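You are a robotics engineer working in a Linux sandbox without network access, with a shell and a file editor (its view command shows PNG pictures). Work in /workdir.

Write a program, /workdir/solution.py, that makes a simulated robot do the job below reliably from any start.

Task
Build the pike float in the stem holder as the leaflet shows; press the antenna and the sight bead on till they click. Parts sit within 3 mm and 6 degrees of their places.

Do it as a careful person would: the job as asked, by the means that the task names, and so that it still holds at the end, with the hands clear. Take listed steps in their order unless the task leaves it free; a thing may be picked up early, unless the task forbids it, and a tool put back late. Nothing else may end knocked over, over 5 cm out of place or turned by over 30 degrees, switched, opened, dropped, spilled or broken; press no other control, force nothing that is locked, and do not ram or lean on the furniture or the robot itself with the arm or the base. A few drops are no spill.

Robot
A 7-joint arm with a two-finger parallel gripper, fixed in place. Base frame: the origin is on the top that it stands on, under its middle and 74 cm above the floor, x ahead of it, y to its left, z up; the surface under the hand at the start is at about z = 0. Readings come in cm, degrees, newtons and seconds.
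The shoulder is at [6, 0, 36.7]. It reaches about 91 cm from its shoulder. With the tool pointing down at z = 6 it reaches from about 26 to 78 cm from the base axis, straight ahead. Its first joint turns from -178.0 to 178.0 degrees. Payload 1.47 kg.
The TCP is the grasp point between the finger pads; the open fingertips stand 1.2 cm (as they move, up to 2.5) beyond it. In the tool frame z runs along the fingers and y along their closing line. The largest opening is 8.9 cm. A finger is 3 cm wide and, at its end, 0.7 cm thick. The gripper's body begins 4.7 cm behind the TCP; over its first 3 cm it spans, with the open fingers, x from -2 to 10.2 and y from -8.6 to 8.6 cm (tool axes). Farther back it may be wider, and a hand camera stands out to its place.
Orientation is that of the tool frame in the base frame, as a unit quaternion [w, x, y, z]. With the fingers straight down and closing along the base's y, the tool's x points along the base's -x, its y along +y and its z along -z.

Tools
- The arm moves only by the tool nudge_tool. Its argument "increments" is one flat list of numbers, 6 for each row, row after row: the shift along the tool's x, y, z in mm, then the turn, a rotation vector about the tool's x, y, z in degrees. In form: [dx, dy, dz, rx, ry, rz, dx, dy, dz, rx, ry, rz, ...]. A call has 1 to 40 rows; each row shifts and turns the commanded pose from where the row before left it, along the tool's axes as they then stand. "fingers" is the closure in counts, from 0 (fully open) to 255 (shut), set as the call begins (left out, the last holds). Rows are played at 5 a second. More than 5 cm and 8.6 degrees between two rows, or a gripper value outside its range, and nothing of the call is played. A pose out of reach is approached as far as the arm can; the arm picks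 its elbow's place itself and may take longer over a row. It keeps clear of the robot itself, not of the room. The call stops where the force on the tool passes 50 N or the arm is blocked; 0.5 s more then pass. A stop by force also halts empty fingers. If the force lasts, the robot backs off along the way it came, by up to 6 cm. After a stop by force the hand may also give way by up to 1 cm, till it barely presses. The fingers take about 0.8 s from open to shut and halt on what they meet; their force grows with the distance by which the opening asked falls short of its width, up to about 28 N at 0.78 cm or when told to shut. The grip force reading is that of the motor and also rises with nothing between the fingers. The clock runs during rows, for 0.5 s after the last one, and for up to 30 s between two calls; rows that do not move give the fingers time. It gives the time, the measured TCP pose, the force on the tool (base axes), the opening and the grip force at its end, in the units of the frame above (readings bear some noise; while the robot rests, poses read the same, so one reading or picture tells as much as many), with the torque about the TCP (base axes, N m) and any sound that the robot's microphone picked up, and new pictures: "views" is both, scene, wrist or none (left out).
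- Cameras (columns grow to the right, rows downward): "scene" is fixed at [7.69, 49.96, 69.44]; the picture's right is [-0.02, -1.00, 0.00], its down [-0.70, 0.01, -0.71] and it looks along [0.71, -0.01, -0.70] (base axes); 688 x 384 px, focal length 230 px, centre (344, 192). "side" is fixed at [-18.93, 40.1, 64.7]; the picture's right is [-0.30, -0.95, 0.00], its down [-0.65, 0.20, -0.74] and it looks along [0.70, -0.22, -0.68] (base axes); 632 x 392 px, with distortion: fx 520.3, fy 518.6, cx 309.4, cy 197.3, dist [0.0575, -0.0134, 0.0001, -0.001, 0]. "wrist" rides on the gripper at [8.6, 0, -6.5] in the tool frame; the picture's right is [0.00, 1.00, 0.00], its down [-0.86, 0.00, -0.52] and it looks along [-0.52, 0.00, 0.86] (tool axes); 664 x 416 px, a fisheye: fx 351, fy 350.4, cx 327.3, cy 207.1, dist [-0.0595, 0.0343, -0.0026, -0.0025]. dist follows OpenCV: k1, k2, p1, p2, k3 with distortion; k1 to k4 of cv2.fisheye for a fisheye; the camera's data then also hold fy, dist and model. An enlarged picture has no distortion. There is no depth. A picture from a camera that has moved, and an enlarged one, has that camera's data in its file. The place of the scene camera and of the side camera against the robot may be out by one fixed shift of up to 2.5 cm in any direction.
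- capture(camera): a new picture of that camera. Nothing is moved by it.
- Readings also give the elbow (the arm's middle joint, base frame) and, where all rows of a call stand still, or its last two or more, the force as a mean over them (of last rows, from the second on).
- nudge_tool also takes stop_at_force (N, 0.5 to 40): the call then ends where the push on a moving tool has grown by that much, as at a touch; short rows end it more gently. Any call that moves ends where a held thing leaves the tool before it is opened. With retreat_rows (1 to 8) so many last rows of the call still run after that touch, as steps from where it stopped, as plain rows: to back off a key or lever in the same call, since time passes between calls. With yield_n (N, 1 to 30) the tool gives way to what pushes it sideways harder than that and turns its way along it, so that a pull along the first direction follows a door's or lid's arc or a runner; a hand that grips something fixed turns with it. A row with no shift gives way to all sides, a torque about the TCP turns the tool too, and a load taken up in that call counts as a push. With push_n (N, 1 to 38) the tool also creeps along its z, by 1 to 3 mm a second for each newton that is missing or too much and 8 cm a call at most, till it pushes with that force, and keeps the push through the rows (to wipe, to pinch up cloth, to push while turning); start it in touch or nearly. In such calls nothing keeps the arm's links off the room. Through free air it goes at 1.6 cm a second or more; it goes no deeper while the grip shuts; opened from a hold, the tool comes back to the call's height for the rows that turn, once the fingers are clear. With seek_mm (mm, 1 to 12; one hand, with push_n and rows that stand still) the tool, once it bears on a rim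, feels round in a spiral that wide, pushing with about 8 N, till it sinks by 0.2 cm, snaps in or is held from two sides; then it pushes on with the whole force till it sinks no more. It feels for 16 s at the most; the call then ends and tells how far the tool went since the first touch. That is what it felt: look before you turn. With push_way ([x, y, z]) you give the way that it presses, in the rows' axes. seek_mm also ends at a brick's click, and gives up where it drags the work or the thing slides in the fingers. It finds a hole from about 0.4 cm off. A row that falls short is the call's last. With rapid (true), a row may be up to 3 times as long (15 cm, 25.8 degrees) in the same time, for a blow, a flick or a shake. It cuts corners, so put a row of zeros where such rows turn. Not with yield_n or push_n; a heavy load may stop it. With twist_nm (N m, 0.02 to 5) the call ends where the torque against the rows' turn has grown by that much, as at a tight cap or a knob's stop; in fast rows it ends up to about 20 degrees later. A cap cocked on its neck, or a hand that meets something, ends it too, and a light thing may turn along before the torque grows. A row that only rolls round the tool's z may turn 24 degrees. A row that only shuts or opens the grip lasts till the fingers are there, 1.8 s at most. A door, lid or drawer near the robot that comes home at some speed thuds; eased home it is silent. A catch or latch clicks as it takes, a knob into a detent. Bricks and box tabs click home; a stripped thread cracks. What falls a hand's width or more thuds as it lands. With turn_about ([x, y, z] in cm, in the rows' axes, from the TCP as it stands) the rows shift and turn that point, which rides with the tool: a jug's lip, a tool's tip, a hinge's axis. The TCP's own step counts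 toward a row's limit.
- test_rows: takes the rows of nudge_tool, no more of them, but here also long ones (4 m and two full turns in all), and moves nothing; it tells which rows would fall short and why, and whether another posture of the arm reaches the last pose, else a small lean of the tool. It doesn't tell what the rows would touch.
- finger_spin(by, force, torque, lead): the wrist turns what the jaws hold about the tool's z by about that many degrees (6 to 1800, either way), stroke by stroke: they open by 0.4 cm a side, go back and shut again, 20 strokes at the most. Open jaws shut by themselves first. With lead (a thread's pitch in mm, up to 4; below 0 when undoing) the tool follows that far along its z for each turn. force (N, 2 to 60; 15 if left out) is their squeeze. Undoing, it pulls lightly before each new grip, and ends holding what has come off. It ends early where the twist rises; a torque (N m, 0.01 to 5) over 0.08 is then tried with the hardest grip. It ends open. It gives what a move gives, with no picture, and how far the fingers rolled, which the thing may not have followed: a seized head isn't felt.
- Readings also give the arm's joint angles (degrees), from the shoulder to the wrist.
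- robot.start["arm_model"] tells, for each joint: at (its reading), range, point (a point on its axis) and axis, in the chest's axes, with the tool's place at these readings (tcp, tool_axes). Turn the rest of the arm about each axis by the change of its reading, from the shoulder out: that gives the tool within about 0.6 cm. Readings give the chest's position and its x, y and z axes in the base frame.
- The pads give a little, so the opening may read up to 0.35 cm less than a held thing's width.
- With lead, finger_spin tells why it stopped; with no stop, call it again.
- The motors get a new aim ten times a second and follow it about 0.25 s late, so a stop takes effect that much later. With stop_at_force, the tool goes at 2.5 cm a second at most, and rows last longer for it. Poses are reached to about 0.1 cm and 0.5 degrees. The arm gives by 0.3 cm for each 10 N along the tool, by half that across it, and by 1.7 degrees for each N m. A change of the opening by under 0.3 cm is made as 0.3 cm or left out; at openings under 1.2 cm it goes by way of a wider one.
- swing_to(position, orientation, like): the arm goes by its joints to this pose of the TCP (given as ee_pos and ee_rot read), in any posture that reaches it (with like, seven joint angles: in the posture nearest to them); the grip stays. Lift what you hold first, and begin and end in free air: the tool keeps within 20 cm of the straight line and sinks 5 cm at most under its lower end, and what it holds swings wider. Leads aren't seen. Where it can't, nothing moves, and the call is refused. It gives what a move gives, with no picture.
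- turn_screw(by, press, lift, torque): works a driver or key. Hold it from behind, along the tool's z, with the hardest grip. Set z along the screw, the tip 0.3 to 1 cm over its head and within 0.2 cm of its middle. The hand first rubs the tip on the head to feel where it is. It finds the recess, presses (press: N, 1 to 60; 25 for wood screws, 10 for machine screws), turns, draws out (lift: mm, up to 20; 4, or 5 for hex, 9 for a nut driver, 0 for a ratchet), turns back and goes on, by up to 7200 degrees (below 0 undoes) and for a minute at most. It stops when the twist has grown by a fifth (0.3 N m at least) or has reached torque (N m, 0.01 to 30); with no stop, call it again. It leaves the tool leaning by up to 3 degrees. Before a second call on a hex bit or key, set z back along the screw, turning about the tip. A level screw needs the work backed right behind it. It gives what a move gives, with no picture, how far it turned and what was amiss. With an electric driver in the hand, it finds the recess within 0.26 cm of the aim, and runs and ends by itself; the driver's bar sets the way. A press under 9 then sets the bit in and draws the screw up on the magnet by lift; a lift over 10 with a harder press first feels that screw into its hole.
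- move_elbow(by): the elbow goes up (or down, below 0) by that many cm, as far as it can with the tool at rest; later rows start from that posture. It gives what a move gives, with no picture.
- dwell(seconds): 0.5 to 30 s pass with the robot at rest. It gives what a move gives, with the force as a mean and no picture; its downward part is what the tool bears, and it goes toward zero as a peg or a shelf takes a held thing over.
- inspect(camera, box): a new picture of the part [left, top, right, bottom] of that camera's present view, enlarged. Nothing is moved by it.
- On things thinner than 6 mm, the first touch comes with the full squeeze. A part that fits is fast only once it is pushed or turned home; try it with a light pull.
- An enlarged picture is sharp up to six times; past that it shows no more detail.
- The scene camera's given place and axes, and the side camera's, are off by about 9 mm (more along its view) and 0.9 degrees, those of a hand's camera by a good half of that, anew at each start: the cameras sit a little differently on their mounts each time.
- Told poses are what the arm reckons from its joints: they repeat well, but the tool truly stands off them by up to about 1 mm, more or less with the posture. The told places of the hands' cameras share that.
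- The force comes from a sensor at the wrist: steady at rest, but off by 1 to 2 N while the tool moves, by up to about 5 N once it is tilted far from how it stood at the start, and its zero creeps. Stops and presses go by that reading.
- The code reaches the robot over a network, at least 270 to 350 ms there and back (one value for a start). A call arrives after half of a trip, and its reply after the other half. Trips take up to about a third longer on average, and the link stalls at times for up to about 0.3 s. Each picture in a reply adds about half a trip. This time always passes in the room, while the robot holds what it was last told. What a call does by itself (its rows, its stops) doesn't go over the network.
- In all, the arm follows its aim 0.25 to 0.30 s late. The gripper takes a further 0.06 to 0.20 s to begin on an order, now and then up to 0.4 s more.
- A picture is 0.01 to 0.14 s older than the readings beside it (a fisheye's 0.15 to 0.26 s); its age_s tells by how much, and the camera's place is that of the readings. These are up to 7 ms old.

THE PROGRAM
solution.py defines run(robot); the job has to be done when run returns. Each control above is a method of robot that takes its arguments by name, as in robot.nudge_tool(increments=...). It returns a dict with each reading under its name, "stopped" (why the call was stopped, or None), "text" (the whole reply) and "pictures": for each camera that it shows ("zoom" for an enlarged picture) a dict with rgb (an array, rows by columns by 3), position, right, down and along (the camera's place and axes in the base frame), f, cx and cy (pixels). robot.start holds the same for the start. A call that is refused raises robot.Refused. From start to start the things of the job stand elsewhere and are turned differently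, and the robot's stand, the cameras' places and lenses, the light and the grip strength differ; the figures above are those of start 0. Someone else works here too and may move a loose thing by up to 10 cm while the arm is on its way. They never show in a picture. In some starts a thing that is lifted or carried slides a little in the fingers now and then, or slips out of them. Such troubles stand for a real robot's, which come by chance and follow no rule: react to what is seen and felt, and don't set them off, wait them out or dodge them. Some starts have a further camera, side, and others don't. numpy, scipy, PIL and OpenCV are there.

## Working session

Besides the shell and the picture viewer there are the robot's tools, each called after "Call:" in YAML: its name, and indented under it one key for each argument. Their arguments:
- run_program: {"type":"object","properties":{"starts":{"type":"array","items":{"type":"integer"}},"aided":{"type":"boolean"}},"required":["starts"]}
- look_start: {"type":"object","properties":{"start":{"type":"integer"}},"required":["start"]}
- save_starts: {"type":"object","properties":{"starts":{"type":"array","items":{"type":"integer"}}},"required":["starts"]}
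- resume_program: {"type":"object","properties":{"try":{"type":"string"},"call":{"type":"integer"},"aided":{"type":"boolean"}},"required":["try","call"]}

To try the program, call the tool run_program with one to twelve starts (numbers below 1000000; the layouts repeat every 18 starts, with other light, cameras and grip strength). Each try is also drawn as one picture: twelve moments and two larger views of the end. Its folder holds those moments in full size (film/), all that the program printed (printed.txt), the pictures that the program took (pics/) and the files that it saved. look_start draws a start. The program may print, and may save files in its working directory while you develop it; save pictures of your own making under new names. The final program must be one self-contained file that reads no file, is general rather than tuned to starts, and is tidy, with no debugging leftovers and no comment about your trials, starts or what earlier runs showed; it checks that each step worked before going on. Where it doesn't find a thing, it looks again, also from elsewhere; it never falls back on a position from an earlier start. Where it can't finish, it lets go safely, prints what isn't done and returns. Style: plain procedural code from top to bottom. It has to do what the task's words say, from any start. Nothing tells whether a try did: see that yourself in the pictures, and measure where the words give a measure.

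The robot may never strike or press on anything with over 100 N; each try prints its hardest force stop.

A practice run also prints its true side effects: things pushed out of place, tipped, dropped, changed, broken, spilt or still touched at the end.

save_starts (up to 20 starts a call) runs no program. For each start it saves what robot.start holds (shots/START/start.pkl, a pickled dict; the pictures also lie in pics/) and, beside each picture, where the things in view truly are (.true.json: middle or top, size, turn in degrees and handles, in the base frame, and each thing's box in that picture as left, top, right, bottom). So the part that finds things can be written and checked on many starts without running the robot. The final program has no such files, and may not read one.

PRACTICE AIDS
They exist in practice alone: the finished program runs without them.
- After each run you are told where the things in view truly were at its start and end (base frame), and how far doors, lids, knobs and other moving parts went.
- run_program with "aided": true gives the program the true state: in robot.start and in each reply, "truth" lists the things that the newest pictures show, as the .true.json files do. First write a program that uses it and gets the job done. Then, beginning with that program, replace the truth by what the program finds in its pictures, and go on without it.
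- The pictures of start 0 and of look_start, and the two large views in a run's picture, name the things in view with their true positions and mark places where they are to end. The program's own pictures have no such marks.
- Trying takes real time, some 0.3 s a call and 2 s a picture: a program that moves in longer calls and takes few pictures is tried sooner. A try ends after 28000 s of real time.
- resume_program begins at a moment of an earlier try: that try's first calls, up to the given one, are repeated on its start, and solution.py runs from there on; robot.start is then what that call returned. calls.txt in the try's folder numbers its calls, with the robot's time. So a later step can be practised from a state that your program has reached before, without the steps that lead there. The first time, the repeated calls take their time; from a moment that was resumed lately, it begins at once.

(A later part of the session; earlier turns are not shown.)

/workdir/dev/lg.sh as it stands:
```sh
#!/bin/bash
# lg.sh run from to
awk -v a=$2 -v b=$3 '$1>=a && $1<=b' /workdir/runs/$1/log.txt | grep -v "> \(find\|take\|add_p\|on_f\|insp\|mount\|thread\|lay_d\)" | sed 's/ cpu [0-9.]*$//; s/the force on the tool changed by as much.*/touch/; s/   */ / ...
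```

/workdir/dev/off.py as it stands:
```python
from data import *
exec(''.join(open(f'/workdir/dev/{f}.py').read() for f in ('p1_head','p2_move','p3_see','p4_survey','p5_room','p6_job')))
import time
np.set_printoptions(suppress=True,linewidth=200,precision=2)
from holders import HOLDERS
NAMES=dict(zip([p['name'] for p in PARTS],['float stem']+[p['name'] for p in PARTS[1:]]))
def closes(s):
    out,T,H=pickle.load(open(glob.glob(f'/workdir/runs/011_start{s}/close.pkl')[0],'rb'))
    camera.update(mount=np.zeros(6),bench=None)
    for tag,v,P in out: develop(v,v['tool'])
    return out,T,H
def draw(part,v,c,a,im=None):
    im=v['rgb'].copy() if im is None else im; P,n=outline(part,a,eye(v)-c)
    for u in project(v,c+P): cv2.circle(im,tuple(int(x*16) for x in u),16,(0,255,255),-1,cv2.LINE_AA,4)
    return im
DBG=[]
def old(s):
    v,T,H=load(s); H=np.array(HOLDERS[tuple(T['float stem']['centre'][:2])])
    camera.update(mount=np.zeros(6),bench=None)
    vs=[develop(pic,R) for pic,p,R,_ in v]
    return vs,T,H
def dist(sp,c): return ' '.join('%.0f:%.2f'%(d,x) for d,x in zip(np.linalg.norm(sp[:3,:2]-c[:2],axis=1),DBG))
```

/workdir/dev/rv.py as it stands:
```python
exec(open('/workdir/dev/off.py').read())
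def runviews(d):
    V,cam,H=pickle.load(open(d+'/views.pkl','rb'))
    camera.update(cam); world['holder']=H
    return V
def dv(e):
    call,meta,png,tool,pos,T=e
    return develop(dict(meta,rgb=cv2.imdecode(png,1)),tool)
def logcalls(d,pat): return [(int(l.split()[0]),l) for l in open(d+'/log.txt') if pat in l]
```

```bash
cd /workdir; for r in runs/019_* runs/022_*; do echo $r; grep -E "calibrate|match shape" $r/log.txt | sed 's/   */ /g' | cut -c1-120 | awk '{printf "%s | ", $0} END {print ""}' | grep -oE "(calibrate[^|]*|match shape \(\[[^|]*15\.[0-9]*[^|]*)" | cut -c1-90 | head -12; done
```

```text
runs/019_start1
calibrate (view, view, view, view, view, view) [ 16.76 -46.37 3. ] cpu 0.8 
match shape ([ 16.77 -46.29 15.42], [-0. 0. 1.], 0.90) cpu 0.2 
match shape ([ 16.76 -46.43 15.39], [-0. 0. 1.], 0.91) cpu 0.2 
match shape ([ 16.79 -46.41 15.44], [0. 0.01 1. ], 0.74) cpu 0.2 
match shape ([ 16.8 -46.39 15.38], [-0. -0. 1.], 0.96) cpu 0.2 
match shape ([ 16.82 -46.4 15.39], [ 0. -0. 1.], 0.98) cpu 0.2 
match shape ([ 16.8 -46.41 15.42], [0. 0. 1.], 0.91) cpu 0.2 
match shape ([ 16.81 -46.42 15.43], [0.01 0. 1. ], 0.77) cpu 0.2 
runs/019_start13
match shape ([ 15.79 -46.04 3. ], [ 0. -0. 1.], 1.00) cpu 0.1 
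match shape ([ 15.93 -46.09 3. ], [ 0. -0. 1.], 1.00) cpu 0.1 
match shape ([ 15.93 -46.12 3. ], [ 0. -0. 1.], 1.00) cpu 0.1 
calibrate (view, view, view, view, view, view) [ 16.74 -46.49 3. ] cpu 0.8 
match shape ([ 16.75 -46.45 15.35], [-0.01 0. 1. ], 0.91) cpu 0.2 
match shape ([ 16.68 -46.46 15.37], [-0.01 -0. 1. ], 0.95) cpu 0.2 
match shape ([ 16.73 -46.49 15.39], [-0.01 0. 1. ], 0.93) cpu 0.2 
match shape ([ 16.72 -46.47 15.32], [-0. -0. 1.], 0.94) cpu 0.2 
match shape ([ 16.75 -46.49 15.35], [-0. -0. 1.], 0.93) cpu 0.2 
match shape ([ 16.73 -46.46 15.34], [-0. -0. 1.], 0.92) cpu 0.2 
match shape ([ 16.74 -46.49 15.42], [ 0. -0. 1.], 0.89) cpu 0.2 
runs/019_start2
calibrate (view, view, view, view, view, view) [51.51 26.76 3. ] cpu 0.8 
match shape ([51.42 26.73 15.38], [ 0. -0. 1.], 0.74) cpu 0.2 
match shape ([51.48 26.75 15.41], [ 0. -0.01 1. ], 0.75) cpu 0.2 
match shape ([51.55 26.78 15.52], [-0.01 -0. 1. ], 0.99) cpu 0.2 
match shape ([51.48 26.77 15.36], [ 0. -0. 1.], 1.00) cpu 0.2 
match shape ([51.49 26.78 15.35], [0. 0. 1.], 0.79) cpu 0.2 
match shape ([51.5 26.77 15.45], [ 0. -0.01 1. ], 0.68) cpu 0.2 
match shape ([51.47 26.79 15.42], [-0. -0. 1.], 0.99) cpu 0.2 
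runs/019_start3
calibrate (view, view, view, view, view, view) [56.53 21.6 3. ] cpu 0.9 
match shape ([56.41 21.53 15.33], [0. 0. 1.], 0.98) cpu 0.2 
match shape ([56.5 21.62 15.35], [-0. 0. 1.], 0.96) cpu 0.2 
match shape ([56.53 21.62 15.32], [ 0. -0. 1.], 0.96) cpu 0.2 
match shape ([56.62 21.61 15.38], [0. 0. 1.], 0.91) cpu 0.2 
match shape ([56.56 21.58 15.35], [0. 0. 1.], 0.85) cpu 0.2 
match shape ([56.58 21.59 15.4 ], [ 0. -0. 1.], 0.87) cpu 0.2 
match shape ([56.56 21.58 15.44], [-0. 0.01 1. ], 0.92) cpu 0.2 
runs/019_start4
calibrate (view, view, view, view, view, view) [36.47 26.74 3. ] cpu 0.9 
match shape ([36.42 26.72 15.4 ], [ 0. -0. 1.], 0.53) cpu 0.2 
match shape ([36.49 26.67 15.42], [-0. 0. 1.], 0.53) cpu 0.2 
match shape ([36.48 26.66 15.39], [ 0. -0. 1.], 0.51) cpu 0.2 
match shape ([36.47 26.65 15.42], [-0. -0. 1.], 0.93) cpu 0.2 
match shape ([36.48 26.63 15.39], [-0. 0. 1.], 0.60) cpu 0.2 
match shape ([36.51 26.67 15.38], [0. 0. 1.], 0.64) cpu 0.2 
match shape ([36.51 26.67 15.47], [-0.01 -0. 1. ], 0.52) cpu 0.2 
runs/019_start5
calibrate (view, view, view, view, view, view) [21.85 10.22 3. ] cpu 0.9 
runs/022_start0
calibrate (view, view, view, view, view, view) [36.53 26.64 3. ] cpu 0.8 
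match shape ([57.86 15.68 0.41], [ 0. -0. 1.], 0.10) cpu 0.3 
match shape ([36.58 26.67 15.4 ], [-0. 0.01 1. ], 0.90) cpu 0.2 
match shape ([36.54 26.76 15.38], [-0. -0. 1.], 0.96) cpu 0.2 
match shape ([36.58 26.64 15.39], [0. 0. 1.], 0.66) cpu 0.2 
runs/022_start5
calibrate (view, view, view, view, view, view) [ 26.69 -46.38 3. ] cpu 0.8 
runs/022_start6
calibrate (view, view, view, view, view, view) [46.48 21.69 3. ] cpu 0.8 
runs/022_start7
calibrate (view, view, view, view, view, view) [46.45 26.72 3. ] cpu 0.8 
match shape ([46.53 26.73 15.39], [0. 0. 1.], 0.65) cpu 0.2 
match shape ([46.49 26.7 15.37], [0. 0. 1.], 0.64) cpu 0.2 
match shape ([46.56 26.63 15.38], [-0. -0. 1.], 0.93) cpu 0.2 
match shape ([46.56 26.68 15.37], [ 0. -0. 1.], 0.70) cpu 0.2 
match shape ([46.54 26.75 15.39], [ 0. -0. 1.], 0.99) cpu 0.2 
match shape ([46.48 26.73 15.32], [0.01 0. 1. ], 0.71) cpu 0.2 
match shape ([46.47 26.8 15.45], [-0. 0. 1.], 0.84) cpu 0.2 
match shape ([46.52 26.83 15.4 ], [ 0. -0. 1.], 0.98) cpu 0.2 
```

View /workdir/start0/pics/000_side.png

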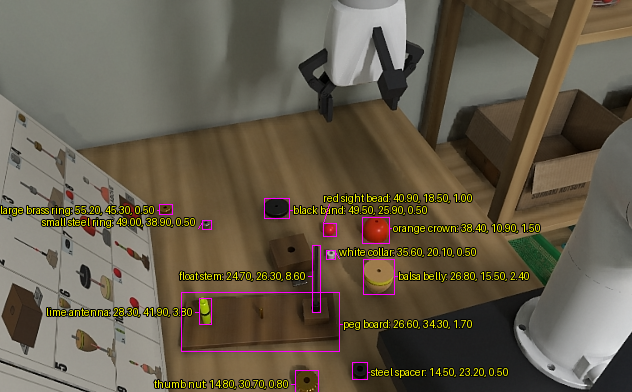

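```bash
cd /workdir; for r in runs/012_* runs/013_* runs/019_* runs/022_start7; do echo "== $r"; cat $r/printed.txt | head -20; grep -E "heard|left the|slid|slip" $r/log.txt | sed 's/   */ /g' | cut -c1-220 | head -12; done; cat shots/18/pics/*side*.true.json | head -60
```

```text
== runs/012_start10
built 9 calls 502 clock 967.1 cpu 49
 445 872.2 - nudge [41.51, 26.65, 22.96] F [-0.2, -0.1, -0.8] op 0.0 ['heard: snap']
 491 954.2 - nudge [41.72, 26.91, 22.33] F [-0.5, -0.1, 17.7] op 2.23 ['heard: snap']
== runs/013_start1
305 take failed white collar
344 take failed white collar
371 take failed white collar
398 take failed white collar
425 take failed white collar
452 take failed white collar
479 take failed white collar
533 on_float failed white collar
Not put on: white collar, lime antenna, red sight bead
built 6 calls 533 clock 1073.0 cpu 115
== runs/013_start12
227 mount failed balsa belly
built 9 calls 513 clock 1092.5 cpu 82
 447 972.0 - nudge [51.96, -14.13, 22.79] F [-0.8, -0.4, 12.3] op 0.0 ['heard: snap']
 508 1084.5 - nudge [51.98, -14.05, 23.95] F [-0.5, -0.1, 19.8] op 0.0 ['heard: snap']
== runs/013_start14
221 find failed black band
336 mount failed white collar
Not put on: lime antenna, red sight bead
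built 7 calls 459 clock 949.3 cpu 80
 336 716.9 - swing [46.34, 21.69, 29.02] F [-0.2, -0.3, 0.1] op 0.0 STOP the held thing left the tool; the commanded pose is now the measured one ['heard: thud']
== runs/013_start3
179 take failed balsa belly
209 take failed balsa belly
239 take failed balsa belly
263 take failed balsa belly
293 take failed balsa belly
323 take failed balsa belly
353 take failed balsa belly
383 take failed balsa belly
Not put on: balsa belly, black band, orange crown, white collar, lime antenna, red sight bead
built 3 calls 383 clock 846.0 cpu 127
== runs/013_start4
197 find failed balsa belly
238 find failed balsa belly
278 find failed balsa belly
319 find failed balsa belly
  ~~~~~~~~~~~~^^^^^^^^^^^^^^^^^^^^^^
  File "solution.py", line 1077, in g
    try: r = f(*a, **k)
             ~^^^^^^^^^
  File "solution.py", line 643, in survey_again
    map_bench([capture(robot) for _ in tour(robot, world["holder"] + lean, 15 * (attempt % 3 - 1))])
    ~~~~~~~~~^^^^^^^^^^^^^^^^^^^^^^^^^^^^^^^^^^^^^^^^^^^^^^^^^^^^^^^^^^^^^^^^^^^^^^^^^^^^^^^^^^^^^^^
  File "solution.py", line 1077, in g
    try: r = f(*a, **k)
             ~^^^^^^^^^
  File "solution.py", line 578, in map_bench
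    world["bulky"] = bulky_things(views)
                     ~~~~~~~~~~~~^^^^^^^
  File "solution.py", line 548, in bulky_things
    hidden = blurred(np.nansum(wood, axis=0) / (np.isfinite(wood).sum(0) + 0.01), 1) < 0.6
             ~~~~~~~^^^^^^^^^^^^^^^^^^^^^^^^^^^^^^^^^^^^^^^^^^^^^^^^^^^^^^^^^^^^^^^^
 189 409.4 - nudge [16.86, 45.09, 29.0] F [-0.6, 0.7, -0.6] op 5.6 ['heard: thud, thud']
== runs/013_start9
Not put on: lime antenna, red sight bead
built 7 calls 403 clock 826.2 cpu 61
== runs/019_start1
211 find failed balsa belly
built 9 calls 536 clock 1056.1 cpu 108
 460 926.5 - nudge [16.95, -46.53, 22.07] F [-0.2, 0.4, 11.6] op 0.49 ['heard: snap']
 525 1043.5 - nudge [16.81, -46.57, 23.94] F [0.0, 0.1, 17.4] op 0.0 ['heard: snap']
== runs/019_start13
155 take failed large brass ring
built 9 calls 503 clock 1070.4 cpu 102
 429 935.7 - nudge [16.84, -46.69, 22.1] F [0.6, 0.0, 19.7] op 0.48 ['heard: snap']
 492 1054.4 - nudge [16.73, -46.59, 23.99] F [0.6, 0.0, 14.9] op 0.0 ['heard: snap']
== runs/019_start2
286 take failed orange crown
361 mount failed white collar
448 mount failed lime antenna
489 mount failed lime antenna
583 mount failed red sight bead
726 mount failed red sight bead
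738 find failed red sight bead
744 on_float failed red sight bead
built 9 calls 826 clock 1643.2 cpu 143
 282 598.5 - nudge [44.27, 9.41, 6.08] F [-0.2, 0.0, 0.0] op 1.4 STOP stopped in row 8: the held thing left the tool; the commanded pose is now the measured one 
 359 772.1 - nudge [48.34, 42.58, 29.09] F [-0.2, 0.6, 0.0] op 0.0 STOP stopped in row 6: the held thing left the tool; the commanded pose is now the measured one ['heard: thud']
 447 950.5 - swing [48.81, 25.91, 28.94] F [2.4, -3.0, 0.1] op 0.0 STOP the held thing left the tool; the commanded pose is now the measured one ['heard: thud']
 553 1178.9 - nudge [51.74, 26.81, 22.1] F [-0.2, 0.4, 21.4] op 0.48 ['heard: snap']
 582 1242.7 - swing [57.75, 22.8, 30.96] F [-0.3, 1.3, 0.0] op 0.0 STOP the held thing left the tool; the commanded pose is now the measured one ['heard: thud']
 728 1467.4 - swing [56.54, 12.77, 28.93] F [0.4, -0.5, -0.3] op 0.0 STOP the held thing left the tool; the commanded pose is now the measured one ['heard: thud']
 815 1628.3 - nudge [51.64, 26.78, 23.97] F [-0.4, 0.0, 19.0] op 0.0 ['heard: snap']
== runs/019_start3
242 find failed balsa belly
331 mount failed balsa belly
445 take failed orange crown
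built 9 calls 672 clock 1417.2 cpu 158
 592 1281.3 - nudge [56.84, 21.63, 22.13] F [0.9, 0.1, 24.0] op 0.49 ['heard: snap']
 661 1404.1 - nudge [56.66, 21.68, 24.0] F [0.8, 0.2, 28.9] op 0.0 ['heard: snap']
== runs/019_start4
243 mount failed balsa belly
417 on_float failed white collar
511 take failed white collar
575 find failed white collar
built 9 calls 711 clock 1508.3 cpu 165
 640 1377.8 - nudge [36.56, 26.74, 22.1] F [-0.1, 1.8, 2.9] op 0.48 ['heard: snap']
 700 1493.5 - nudge [36.66, 26.76, 24.0] F [0.4, 1.4, 12.6] op 0.0 ['heard: snap']
== runs/019_start5
117 find failed stem
187 find failed stem
197 on_float failed stem
277 find failed stem
287 on_float failed stem
347 find failed stem
357 on_float failed stem
431 find failed stem
441 on_float failed stem
509 find failed stem
519 on_float failed stem
604 find failed stem
613 on_float failed stem
689 find failed stem
699 on_float failed stem
779 find failed stem
789 on_float failed stem
845 find failed stem
855 on_float failed stem
Not put on: stem, small steel ring, large brass ring, balsa belly, black band, orange crown, white collar, lime antenna, red sight bead
== runs/022_start7
mode drop
dropped stem TRUE [42.8, 23.7, 7.6] tilt 0
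dropped small steel ring TRUE [43.2, 12.6, 0.5] tilt 0
181 mount failed small steel ring
215 take failed small steel ring
dropped large brass ring TRUE [55.2, 23.7, 0.5] tilt 0
dropped balsa belly TRUE [62.2, 30.8, 1.8] tilt 73
dropped black band TRUE [46.0, 18.2, 0.5] tilt 0
dropped orange crown TRUE [60.8, -8.1, 2.2] tilt 104
644 on_float failed orange crown
696 find failed orange crown
702 on_float failed orange crown
735 take failed orange crown
767 take failed orange crown
804 take failed orange crown
837 take failed orange crown
874 take failed orange crown
909 take failed orange crown
944 take failed orange crown
1027 take failed white collar
 56 123.5 - nudge [42.95, 23.81, 28.9] F [0.2, 0.0, 0.6] op 8.88 ['heard: thud']
 137 296.4 - nudge [45.2, 20.13, 28.99] F [0.0, 0.1, 0.2] op 8.88 ['heard: thud']
 181 396.4 - nudge [46.13, 21.75, 26.85] F [-0.3, 0.0, 0.6] op 0.0 STOP stopped in row 5: the held thing left the tool; the commanded pose is now the measured one ['heard: thud']
 295 652.2 - nudge [54.67, 24.06, 28.9] F [-0.3, -0.3, 1.1] op 8.88 ['heard: thud']
 376 826.6 - nudge [57.31, 33.69, 29.02] F [-0.2, 0.1, 0.9] op 8.88 ['heard: thud']
 469 1036.5 - nudge [46.27, 16.42, 29.07] F [-0.4, 0.6, 1.0] op 8.88 ['heard: thud']
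 554 1222.3 - nudge [50.12, 22.59, 28.96] F [-0.5, 0.5, 0.8] op 8.88 ['heard: thud']
 634 1383.9 - nudge [46.44, 25.57, 14.81] F [0.1, 1.0, 1.2] op 5.52 ['heard: thud']
1061 2296.6 - nudge [39.04, 39.65, 28.99] F [0.1, 0.7, 1.3] op 8.88 ['heard: thud']
1145 2470.1 - nudge [39.29, 30.3, 28.95] F [0.5, 0.8, 1.0] op 8.88 ['heard: thud']
1228 2644.2 - nudge [46.61, 26.69, 22.09] F [0.6, 0.8, 20.5] op 0.48 ['heard: snap']
1261 2707.6 - nudge [50.59, 27.56, 28.95] F [0.7, 1.0, 1.2] op 8.85 ['heard: thud, thud']
{"time_s": 0.0, "things": [{"name": "float stem", "centre": [24.7, 26.3, 8.6], "size": [1.2, 1.2, 15.2], "yaw": -13.0, "tilt": 0, "foot_top_z": [1.0, 16.2], "box": [315, 229, 324, 303]}, {"name": "small steel ring", "centre": [49.0, 38.9, 0.5], "size": [1.5, 1.4, 0.9], "yaw": 101.0, "tilt": 0, "foot_top_z": [0.0, 0.9], "box": [198, 222, 207, 231]}, {"name": "large brass ring", "centre": [55.2, 45.3, 0.5], "size": [2.1, 2.0, 0.9], "yaw": 129.0, "tilt": 0, "foot_top_z": [0.0, 0.9], "box": [154, 209, 167, 220]}, {"name": "balsa belly", "centre": [26.8, 15.5, 2.4], "size": [4.6, 4.4, 4.8], "yaw": 158.0, "tilt": 0, "foot_top_z": [0.0, 4.8], "box": [365, 250, 396, 285]}, {"name": "black band", "centre": [49.5, 25.9, 0.5], "size": [4.6, 4.4, 0.9], "yaw": -154.0, "tilt": 0, "foot_top_z": [0.0, 0.9], "box": [260, 199, 285, 218]}, {"name": "orange crown", "centre": [38.4, 10.9, 1.5], "size": [4.6, 4.4, 3.0], "yaw": 111.0, "tilt": 0, "foot_top_z": [0.0, 3.0], "box": [360, 212, 387, 238]}, {"name": "white collar", "centre": [35.6, 20.1, 0.5], "size": [1.4, 1.3, 1.0], "yaw": 165.0, "tilt": 0, "foot_top_z": [0.0, 1.0], "box": [326, 246, 335, 255]}, {"name": "lime antenna", "centre": [28.3, 41.9, 3.8], "size": [1.2, 1.1, 5.6], "yaw": -13.0, "tilt": 0, "foot_top_z": [1.0, 6.6], "box":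 [201, 291, 214, 321]}, {"name": "red sight bead", "centre": [40.9, 18.5, 1.0], "size": [2.3, 2.2, 2.0], "yaw": 40.0, "tilt": 0, "foot_top_z": [0.0, 2.0], "box": [321, 220, 334, 234]}, {"name": "stock red and navy float", "centre": [57.3, -32.6, 30.2], "size": [4.2, 1.4, 1.4], "yaw": 158.0, "tilt": 40, "foot_top_z": [29.1, 31.4]}, {"name": "blue-lidded stock jar", "centre": [55.7, -35.0, 37.1], "size": [8.7, 8.7, 16.0], "yaw": 180.0, "tilt": 0, "foot_top_z": [29.1, 45.1], "box": [570, -3, 595, 4]}]}
```

```bash
cd /workdir; cat runs/022_start5/printed.txt | head -30; dev/lg.sh 022_start5 55 260 200 | grep -v " - " | head -70
```

```text
mode turn
218 mount failed stem
236 find failed stem
242 on_float failed stem
316 find failed stem
322 on_float failed stem
358 take failed stem
491 mount failed stem
513 find failed stem
519 on_float failed stem
581 take failed stem
Not put on: stem, small steel ring, large brass ring, balsa belly, black band, orange crown, white collar, lime antenna, red sight bead
built 0 calls 671 clock 1373.7 cpu 230
 56 116.0 < match stem ([ 26.47 -36.3 8.61], [ 0. -0. 1.], 0.44) TRUE [26.5, -36.4, 8.6] tilt 0
 57 119.0 < take ([ 1.68 -0. 4.56], [-0.56 -0. -0.83]) TRUE [26.5, -36.4, 12.6] tilt 0
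 57 119.0 inhand err [ 0.06 -0.03 -0.06] tilt 0 est 0
 71 155.2 < lay_down None TRUE [3.0, -52.4, 0.5] tilt 92
 78 170.4 < match stem ([ 2.94 -52.31 0.51], [ 0. 1. -0.03], 0.77) TRUE [3.0, -52.4, 0.5] tilt 92
 78 170.4 < find ([ 2.94 -52.31 0.51], [ 0. 1. -0.03]) TRUE [3.0, -52.4, 0.5] tilt 92
 78 170.4 < plan_grasp stem (16.41, [ 2.95 -48.63 2.92], R(yaw 90 pitch 12.0), 1.88, ([4.1 0. 1.59], [-0.97 -0. 0.24]), False) TRUE [3.0, -52.4, 0.5] tilt 92
 82 187.1 < match stem ([ 2.96 -52.32 0.51], [ 0. 1. -0.03], 0.36) TRUE [3.0, -52.4, 0.5] tilt 92
 90 199.0 < match stem ([ 2.94 -52.31 0.51], [ 0. 1. -0.03], 0.45) TRUE [3.0, -52.4, 0.5] tilt 92
 91 202.1 < take ([4.07 0. 1.61], [-0.97 -0. 0.24]) TRUE [3.0, -52.4, 4.5] tilt 92
 91 202.1 inhand err [ 0.04 -0.01 -0.01] tilt 92 est 92
 103 232.1 < lay_down None TRUE [2.9, -52.5, 0.5] tilt 92
 109 239.9 < match stem ([ 2.83 -52.33 0.4 ], [ 1. 0. -0.02], 0.71) TRUE [2.9, -52.5, 0.5] tilt 92
 109 239.9 < find ([ 2.83 -52.33 0.4 ], [ 1. 0. -0.02]) TRUE [2.9, -52.5, 0.5] tilt 92
 109 239.9 < plan_grasp stem (7.46, [ 6.43 -52.32 2.66], R(yaw -180 pitch -0.0), 1.88, ([-3.6 0. 2.26], [ 1. -0. 0.02]), False) TRUE [2.9, -52.5, 0.5] tilt 92
 113 255.4 < match stem ([ 2.9 -52.34 0.4 ], [ 1. 0. -0.02], 0.73) TRUE [2.9, -52.5, 0.5] tilt 92
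 120 266.0 < match stem ([ 2.87 -52.15 0.4 ], [ 1. 0. -0.02], 0.53) TRUE [2.9, -52.3, 0.5] tilt 92
 121 269.1 < take ([-3.61 -0. 2.23], [ 1. -0. 0.02]) TRUE [2.9, -52.3, 4.5] tilt 92
 121 269.1 inhand err [ 0.01 0.06 -0.09] tilt 92 est 91
 121 269.1 < plan_mount stem R(yaw -186 pitch -91.0) TRUE [2.9, -52.3, 4.5] tilt 92
 128 287.5 < match shape ([ 26.83 -45.12 3. ], [-0. -0. 1.], 0.48) 
 129 287.5 < match stem ([ 22.26 -41.87 14.05], [-0. 0. 1.], 0.52) TRUE [22.2, -42.0, 14.1] tilt 0
 129 287.5 < match stem ([ 22.42 -41.85 14.01], [ 0.01 -0. 1. ], 0.47) TRUE [22.2, -42.0, 14.1] tilt 0
 129 287.5 < inspect_held ([-3.61 -0. 2.23], [ 1. -0. 0.02]) TRUE [22.2, -42.0, 14.1] tilt 0
 129 287.5 inhand err [ 0.05 0.08 -0.01] tilt 0 est 0
 218 410.2 < thread False TRUE [27.1, -45.3, 11.1] tilt 1
 218 410.2 < mount False TRUE [27.1, -45.3, 11.1] tilt 1
 229 443.0 < lay_down None TRUE [-1.5, -52.3, 0.5] tilt 92
 236 453.9 < match stem ([ 1.29 -52.22 0.58], [-1. -0.01 -0.02], 0.38) TRUE [-1.5, -52.3, 0.5] tilt 92
 236 453.9 < find None TRUE [-1.5, -52.3, 0.5] tilt 92
 242 462.4 < match stem ([ 26.68 -46.36 7.89], [0. 0. 1.], 0.00) TRUE [-1.5, -52.3, 0.5] tilt 92
 242 462.4 < on_float None TRUE [-1.5, -52.3, 0.5] tilt 92
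 242 462.4 > survey_again stem 4
 258 487.5 < match stem ([ -1.61 -52.24 0.22], [-1. 0. -0.03], 0.60) TRUE [-1.5, -52.3, 0.5] tilt 92
 258 487.5 < match small steel ring ([ 29.74 -72.41 0.15], [-0. 0. 1.], 0.73) TRUE [29.8, -72.5, 0.5] tilt 0
 258 487.5 < match large brass ring ([ 18.08 -35.86 0.36], [-0. 0. 1.], 0.95) TRUE [18.1, -35.9, 0.5] tilt 0
 258 487.5 < match balsa belly ([ 16.79 -47.73 2.7 ], [ 0. -0. 1.], 0.99) TRUE [16.8, -47.8, 2.4] tilt 0
 258 487.5 < match black band ([ 38.09 -63.8 0.21], [0. 0. 1.], 0.92) TRUE [38.1, -63.8, 0.5] tilt 0
 258 487.5 < match orange crown ([ 40.62 -45.23 1.33], [0. 0. 1.], 0.84) TRUE [40.6, -45.3, 1.5] tilt 0
 258 487.5 < match white collar ([ 25.9 -50.85 0.54], [-0.99 0.05 -0.16], 0.64) TRUE [18.2, -20.1, 0.5] tilt 0
 258 487.5 < match lime antenna ([ 42.14 -32.71 3.42], [-0. -0. 1.], 0.57) TRUE [42.0, -32.9, 3.8] tilt 0
 258 487.5 < match red sight bead ([ 23.88 -55.25 0.78], [-0. 0. 1.], 0.93) TRUE [23.9, -55.4, 1.0] tilt 0
 258 487.5 < map_bench (view, view, view, view, view, view) None 
 258 487.5 spots stem ([ -1.19 -52.26], [ 18.56 -24.76], [ 7.31 -51.76], [ 20.56 -21.76], [ 22.56 -29.26]) ([ -1.61 -52.24 0.22], [-1. 0. -0.03]) TRUE [-1.5, -52.3, 0.5] tilt 92
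 258 487.5 spots small steel ring ([ 29.56 -72.26], [ 26.56 -42.26], [ 27.06 -50.26], [ 4.56 -52.01]) ([ 29.74 -72.41 0.15], [-0. 0. 1.]) TRUE [29.8, -72.5, 0.5] tilt 0
 258 487.5 spots large brass ring ([ 18.06 -36.01], [ 30.81 -24.76], [ 30.81 -18.51]) ([ 18.08 -35.86 0.36], [-0. 0. 1.]) TRUE [18.1, -35.9, 0.5] tilt 0
 258 487.5 spots balsa belly ([ 16.81 -47.76], [ -2.69 -40.51], [ -2.44 -45.51], [ 14.81 -41.76], [ 18.31 -69.51], [ 41.56 -33.01]) ([ 16.79 -47.73 2.7 ], [ 0. -0. 1.]) TRUE [16.8, -47.8, 2.4] tilt 0
 258 487.5 spots black band ([ 37.81 -63.51]) ([ 38.09 -63.8 0.21], [0. 0. 1.]) TRUE [38.1, -63.8, 0.5] tilt 0
 258 487.5 spots orange crown ([ 39.81 -45.26]) ([ 40.62 -45.23 1.33], [0. 0. 1.]) TRUE [40.6, -45.3, 1.5] tilt 0
 258 487.5 spots white collar ([ 26.56 -50.76], [ 29.81 -72.26], [ 26.56 -41.76], [ 18.31 -19.76]) ([ 25.9 -50.85 0.54], [-0.99 0.05 -0.16]) TRUE [18.2, -20.1, 0.5] tilt 0
 258 487.5 spots lime antenna ([ 42.06 -32.76]) ([ 42.14 -32.71 3.42], [-0. -0. 1.]) TRUE [42.0, -32.9, 3.8] tilt 0
 258 487.5 spots red sight bead ([ 23.81 -55.26]) ([ 23.88 -55.25 0.78], [-0. 0. 1.]) TRUE [23.9, -55.4, 1.0] tilt 0
 258 487.5 < survey_again None TRUE [-1.5, -52.3, 0.5] tilt 92
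```

```bash
cd /workdir; cat runs/022_start6/printed.txt | head -8; dev/lg.sh 022_start6 50 130 200 | grep -v " - " | head -30; cat runs/022_start0/printed.txt | head -30;  dev/lg.sh 022_start0 55 200 200 | grep -v " - " | head -50
```

```text
mode drop
dropped stem TRUE [37.0, 20.7, 10.2] tilt 1
154 on_float failed stem
210 find failed stem
216 on_float failed stem
262 find failed stem
268 on_float failed stem
328 find failed stem
 54 115.8 < match stem ([35.64 20.73 8.61], [0. 0. 1.], 0.67) TRUE [35.6, 20.7, 8.6] tilt 0
 55 119.0 < take ([ 0.06 -0. 4.93], [ 0. -0. -1.]) TRUE [35.7, 20.6, 12.6] tilt 0
 55 119.0 inhand err [-0.04 0.04 0.02] tilt 0 est 0
 63 131.4 > survey_again stem 1
 79 158.0 < match stem ([36.73 20.73 9.11], [ 0. -0. 1.], 0.42) TRUE [36.9, 20.8, 10.2] tilt 0
 79 158.0 < match small steel ring ([60.23 36.99 -0.07], [ 0. -0. 1.], 0.87) TRUE [60.1, 36.9, 0.5] tilt 0
 79 158.0 < match large brass ring ([52.91 37.64 -0.03], [0. 0. 1.], 0.90) TRUE [52.9, 37.5, 0.5] tilt 0
 79 158.0 < match balsa belly ([52.27 30.5 2.06], [0. 0. 1.], 0.98) TRUE [52.3, 30.5, 2.4] tilt 0
 79 158.0 < match black band ([76.97 25.01 0.05], [-0. 0. 1.], 0.94) TRUE [76.8, 25.1, 0.5] tilt 0
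 79 158.0 < match orange crown ([57.42 13.85 1.28], [ 0. -0. 1.], 0.92) TRUE [57.4, 13.9, 1.5] tilt 0
 79 158.0 < match white collar ([58.14 21.01 0.2 ], [-0. 0. 1.], 0.95) TRUE [58.1, 21.1, 0.5] tilt 0
 79 158.0 < match lime antenna ([35.7 36.81 3.43], [ 0. -0. 1.], 0.87) TRUE [35.8, 36.6, 3.8] tilt 0
 79 158.0 < match red sight bead ([42.07 7.49 0.66], [-0. 0. 1.], 0.87) TRUE [42.1, 7.6, 1.0] tilt 0
 79 158.0 < map_bench (view, view, view, view, view, view) None 
 79 158.0 spots stem ([37.11 21.07], [24.11 19.82], [27.61 21.07], [26.86 16.32], [42.86 23.32], [31.11 21.07]) ([36.73 20.73 9.11], [ 0. -0. 1.]) TRUE [36.9, 20.8, 10.2] tilt 0
 79 158.0 spots small steel ring ([60.11 36.82], [50.86 21.82], [42.11 21.57]) ([60.23 36.99 -0.07], [ 0. -0. 1.]) TRUE [60.1, 36.9, 0.5] tilt 0
 79 158.0 spots large brass ring ([52.86 37.57], [24.61 25.82], [18.61 25.82]) ([52.91 37.64 -0.03], [0. 0. 1.]) TRUE [52.9, 37.5, 0.5] tilt 0
 79 158.0 spots balsa belly ([52.36 30.32], [65.61 19.32], [69.36 13.82], [38.11 36.07], [74.36 13.57]) ([52.27 30.5 2.06], [0. 0. 1.]) TRUE [52.3, 30.5, 2.4] tilt 0
 79 158.0 spots black band ([76.61 25.07]) ([76.97 25.01 0.05], [-0. 0. 1.]) TRUE [76.8, 25.1, 0.5] tilt 0
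 79 158.0 spots orange crown ([56.86 14.32]) ([57.42 13.85 1.28], [ 0. -0. 1.]) TRUE [57.4, 13.9, 1.5] tilt 0
 79 158.0 spots white collar ([58.11 21.07], [41.86 21.57], [50.86 21.57]) ([58.14 21.01 0.2 ], [-0. 0. 1.]) TRUE [58.1, 21.1, 0.5] tilt 0
 79 158.0 spots lime antenna ([35.86 36.57]) ([35.7 36.81 3.43], [ 0. -0. 1.]) TRUE [35.8, 36.6, 3.8] tilt 0
 79 158.0 spots red sight bead ([42.11 7.82]) ([42.07 7.49 0.66], [-0. 0. 1.]) TRUE [42.1, 7.6, 1.0] tilt 0
 79 158.0 < survey_again None TRUE [36.9, 20.8, 10.2] tilt 0
 85 191.0 < match stem ([36.9 20.86 8.76], [-0. 0. 1.], 0.53) TRUE [36.9, 20.8, 10.2] tilt 0
 91 199.3 < match stem ([24. 18.51 0.39], [ 1. 0.02 -0.03], 0.06) TRUE [36.9, 20.8, 10.2] tilt 0
 97 206.1 < match stem ([27.42 22.48 0.45], [ 0.59 0.81 -0.01], 0.04) TRUE [36.9, 20.8, 10.2] tilt 0
 104 213.8 < match stem ([25.51 17.75 1.67], [ 0.98 -0.19 -0.05], 0.05) TRUE [36.9, 20.8, 10.2] tilt 0
 111 227.3 < match stem ([43.56 22.87 3.5 ], [ 0.94 0.35 -0.07], 0.04) TRUE [36.9, 20.8, 10.2] tilt 0
 117 235.8 < match stem ([32.65 19.68 1.48], [-0.91 -0.42 0.02], 0.08) TRUE [36.9, 20.8, 10.2] tilt 0
mode turn
199 mount failed stem
216 find failed stem
222 on_float failed stem
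388 mount failed stem
410 find failed stem
416 on_float failed stem
548 mount failed stem
567 find failed stem
573 on_float failed stem
716 mount failed stem
737 find failed stem
743 on_float failed stem
883 mount failed stem
905 find failed stem
911 on_float failed stem
1050 mount failed stem
1254 take failed large brass ring
1457 find failed black band
1463 on_float failed black band
1521 find failed black band
1527 on_float failed black band
1583 find failed black band
1589 on_float failed black band
1643 find failed black band
1649 on_float failed black band
1709 find failed black band
1715 on_float failed black band
1773 find failed black band
1779 on_float failed black band
 63 151.6 < lay_down None TRUE [60.7, 17.2, 0.5] tilt 92
 70 167.6 < match stem ([60.76 17.21 0.44], [-0.51 -0.86 -0.02], 0.81) TRUE [60.7, 17.2, 0.5] tilt 92
 70 167.6 < find ([60.76 17.21 0.44], [-0.51 -0.86 -0.02]) TRUE [60.7, 17.2, 0.5] tilt 92
 70 167.6 < plan_grasp stem (7.55, [58.93 14.12 2.66], R(yaw 59 pitch -0.0), 1.88, ([-3.6 0. 2.22], [ 1. -0. 0.02]), False) TRUE [60.7, 17.2, 0.5] tilt 92
 74 187.8 < match stem ([60.77 17.18 0.44], [-0.51 -0.86 -0.02], 0.80) TRUE [60.7, 17.2, 0.5] tilt 92
 78 195.4 < match stem ([60.79 17.15 0.44], [-0.51 -0.86 -0.02], 0.55) TRUE [60.8, 17.2, 0.5] tilt 92
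 79 198.5 < take ([-3.58 -0. 2.24], [ 1. -0. 0.02]) TRUE [60.8, 17.3, 4.5] tilt 92
 79 198.5 inhand err [-0.13 -0.01 -0. ] tilt 92 est 91
 79 198.5 < plan_mount stem R(yaw -64 pitch -91.0) TRUE [60.8, 17.3, 4.5] tilt 92
 86 222.3 < match shape ([37.76 27.22 3. ], [ 0. -0. 1.], 0.51) 
 87 222.3 < match stem ([35.08 20.51 14.17], [-0. 0. 1.], 0.53) TRUE [35.1, 20.5, 14.1] tilt 1
 87 222.3 < match stem ([35.07 20.55 14.13], [-0. 0.01 1. ], 0.53) TRUE [35.1, 20.5, 14.1] tilt 1
 87 222.3 < inspect_held ([-3.58 -0. 2.24], [ 1. -0. 0.02]) TRUE [35.1, 20.5, 14.1] tilt 1
 87 222.3 inhand err [-0.07 0.05 0.01] tilt 1 est 0
 199 366.4 < thread False TRUE [38.2, 27.0, 11.0] tilt 2
 199 366.4 < mount False TRUE [38.2, 27.0, 11.0] tilt 2
```

```bash
cd /workdir; dev/lg.sh 022_start7 702 800 220 | grep -E "crown|STOP|touch|plan" | head -40; ls runs/022_start7 | grep -v "^m_" | head -30
```

```text
 702 1530.9 < match orange crown ([46.5 26.7 11.38], [-0. 0.01 1. ], 0.00) TRUE [27.0, 26.0, 1.5] tilt 0
 702 1530.9 > survey_again orange crown 4
 718 1562.5 < match orange crown ([26.98 25.91 1.45], [-0. -0. 1.], 0.87) TRUE [27.0, 26.0, 1.5] tilt 0
 718 1562.5 spots orange crown ([27.83 25.59]) ([26.98 25.91 1.45], [-0. -0. 1.]) TRUE [27.0, 26.0, 1.5] tilt 0
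 724 1577.7 < match orange crown ([26.93 25.99 1.54], [-0. -0. 1.], 0.96) TRUE [27.0, 26.0, 1.5] tilt 0
 724 1577.7 < plan_grasp orange crown (20.00, [26.93 25.99 2.56], R(yaw -218 pitch -0.0), 5.29, ([-0. 0. 1.02], [-0. 0. -1.]), True) TRUE [27.0, 26.0, 1.5] tilt 0
 728 1592.3 < match orange crown ([26.96 25.95 1.54], [-0. -0. 1.], 0.93) TRUE [27.0, 26.0, 1.5] tilt 0
 731 1599.8 - nudge [26.98, 25.98, 3.23] F [-0.5, 0.6, 1.3] op 5.29 STOP stopped in row 5: touch
 735 1606.8 > survey_again orange crown 5
 751 1631.4 < match orange crown ([27. 25.93 1.5 ], [-0. -0. 1.], 0.88) TRUE [27.0, 26.0, 1.5] tilt 0
 751 1631.4 spots orange crown ([27.83 25.59]) ([27. 25.93 1.5 ], [-0. -0. 1.]) TRUE [27.0, 26.0, 1.5] tilt 0
 757 1646.8 < match orange crown ([26.93 26.01 1.5 ], [-0. -0. 1.], 0.94) TRUE [27.0, 26.0, 1.5] tilt 0
 757 1646.8 < plan_grasp orange crown (20.89, [26.82 26.13 2.82], R(yaw -45 pitch -12.0), 5.29, ([-0.44 -0. 1.26], [ 0.21 -0. -0.98]), True) TRUE [27.0, 26.0, 1.5] tilt 0
 761 1663.7 < match orange crown ([26.93 26.03 1.5 ], [-0. -0. 1.], 0.99) TRUE [27.0, 26.0, 1.5] tilt 0
 763 1669.6 - nudge [26.95, 26.05, 3.47] F [-0.1, 0.4, 1.7] op 5.29 STOP stopped in row 5: touch
 767 1676.6 > survey_again orange crown 6
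 783 1705.3 < match orange crown ([26.93 25.97 1.26], [0. 0. 1.], 0.92) TRUE [27.0, 26.0, 1.5] tilt 0
 783 1705.3 spots orange crown ([27.08 25.84]) ([26.93 25.97 1.26], [0. 0. 1.]) TRUE [27.0, 26.0, 1.5] tilt 0
 789 1721.9 < match orange crown ([26.92 26. 1.52], [-0. -0. 1.], 0.92) TRUE [27.0, 26.0, 1.5] tilt 0
 789 1721.9 < plan_grasp orange crown (13.69, [26.78 26.09 2.82], R(yaw -214 pitch 12.0), 5.29, ([0.44 0. 1.24], [-0.21 0. -0.98]), False) TRUE [27.0, 26.0, 1.5] tilt 0
 793 1735.5 < match orange crown ([26.95 25.95 1.52], [-0. -0. 1.], 0.88) TRUE [27.0, 26.0, 1.5] tilt 0
 800 1746.6 - nudge [26.92, 26.06, 3.35] F [0.1, 1.0, 1.3] op 5.29 STOP stopped in row 5: touch
calls.txt
film
film.png
log.txt
pics
printed.txt
solution.py
state_0_0037.pkl
state_1_0119.pkl
state_2_0275.pkl
state_3_0358.pkl
state_4_0446.pkl
state_5_0536.pkl
state_6_1004.pkl
state_7_1124.pkl
state_8_1239.pkl
views.pkl
```

```bash
cd /workdir/dev; cat > t40.py <<'E'
exec(open('rv.py').read())
V=runviews('/workdir/runs/022_start7')
ims=[]
for e in V:
    if e[0] in (720,721,723,724,728,761):
        im=cv2.imdecode(e[2],1)[...,::-1]; im=cv2.resize(im,(int(416*im.shape[1]/im.shape[0]),416)); cv2.putText(im,str(e[0]),(5,20),0,.7,(255,255,255),2); ims.append(np.pad(im,((0,0),(0,664-im.shape[1]),(0,0))))
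        T=e[5]
print({k:(t['centre'],t.get('yaw'),t['size']) for k,t in T.items()})
while len(ims)%2: ims.append(ims[0]*0)
cv2.imwrite('a.png',np.vstack([np.hstack(ims[i:i+2]) for i in range(0,len(ims),2)]))
E
python3 t40.py
```

```text
{'float stem': ([46.5, 26.7, 8.2], 11.0, [1.2, 1.2, 15.2]), 'small steel ring': ([46.6, 26.7, 3.8], -136.0, [1.5, 1.4, 0.9]), 'large brass ring': ([46.6, 26.7, 4.7], -128.0, [2.1, 2.0, 0.9]), 'balsa belly': ([46.5, 26.7, 7.5], -89.0, [4.6, 4.4, 4.8]), 'black band': ([46.5, 26.7, 10.4], 140.0, [4.6, 4.4, 0.9]), 'orange crown': ([27.0, 26.0, 1.5], -157.0, [4.6, 4.4, 3.0]), 'white collar': ([44.7, 39.5, 0.5], 137.0, [1.4, 1.3, 1.0]), 'lime antenna': ([33.6, 33.1, 3.8], 6.0, [1.2, 1.1, 5.6]), 'red sight bead': ([58.7, 29.1, 1.0], 20.0, [2.3, 2.2, 2.0]), 'thumb nut': ([18.5, 30.7, 0.8], 0.0, [3.1, 3.1, 1.5]), 'pike float leaflet': ([46.5, 58.1, 13.3], 0.0, [42.0, 19.3, 26.5]), 'peg board': ([34.4, 25.4, 1.7], 6.0, [8.0, 22.5, 3.4]), 'steel spacer': ([19.0, 23.2, 0.5], 0.0, [2.0, 1.9, 1.0]), 'mould top': ([4.0, 38.7, 0.8], 0.0, [17.2, 5.4, 1.6]), 'stock red and navy float': ([64.9, -35.3, 31.2], -68.0, [4.2, 1.4, 1.4]), 'blue-lidded stock jar': ([65.7, -35.0, 37.1], 180.0, [8.7, 8.7, 16.0])}
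```

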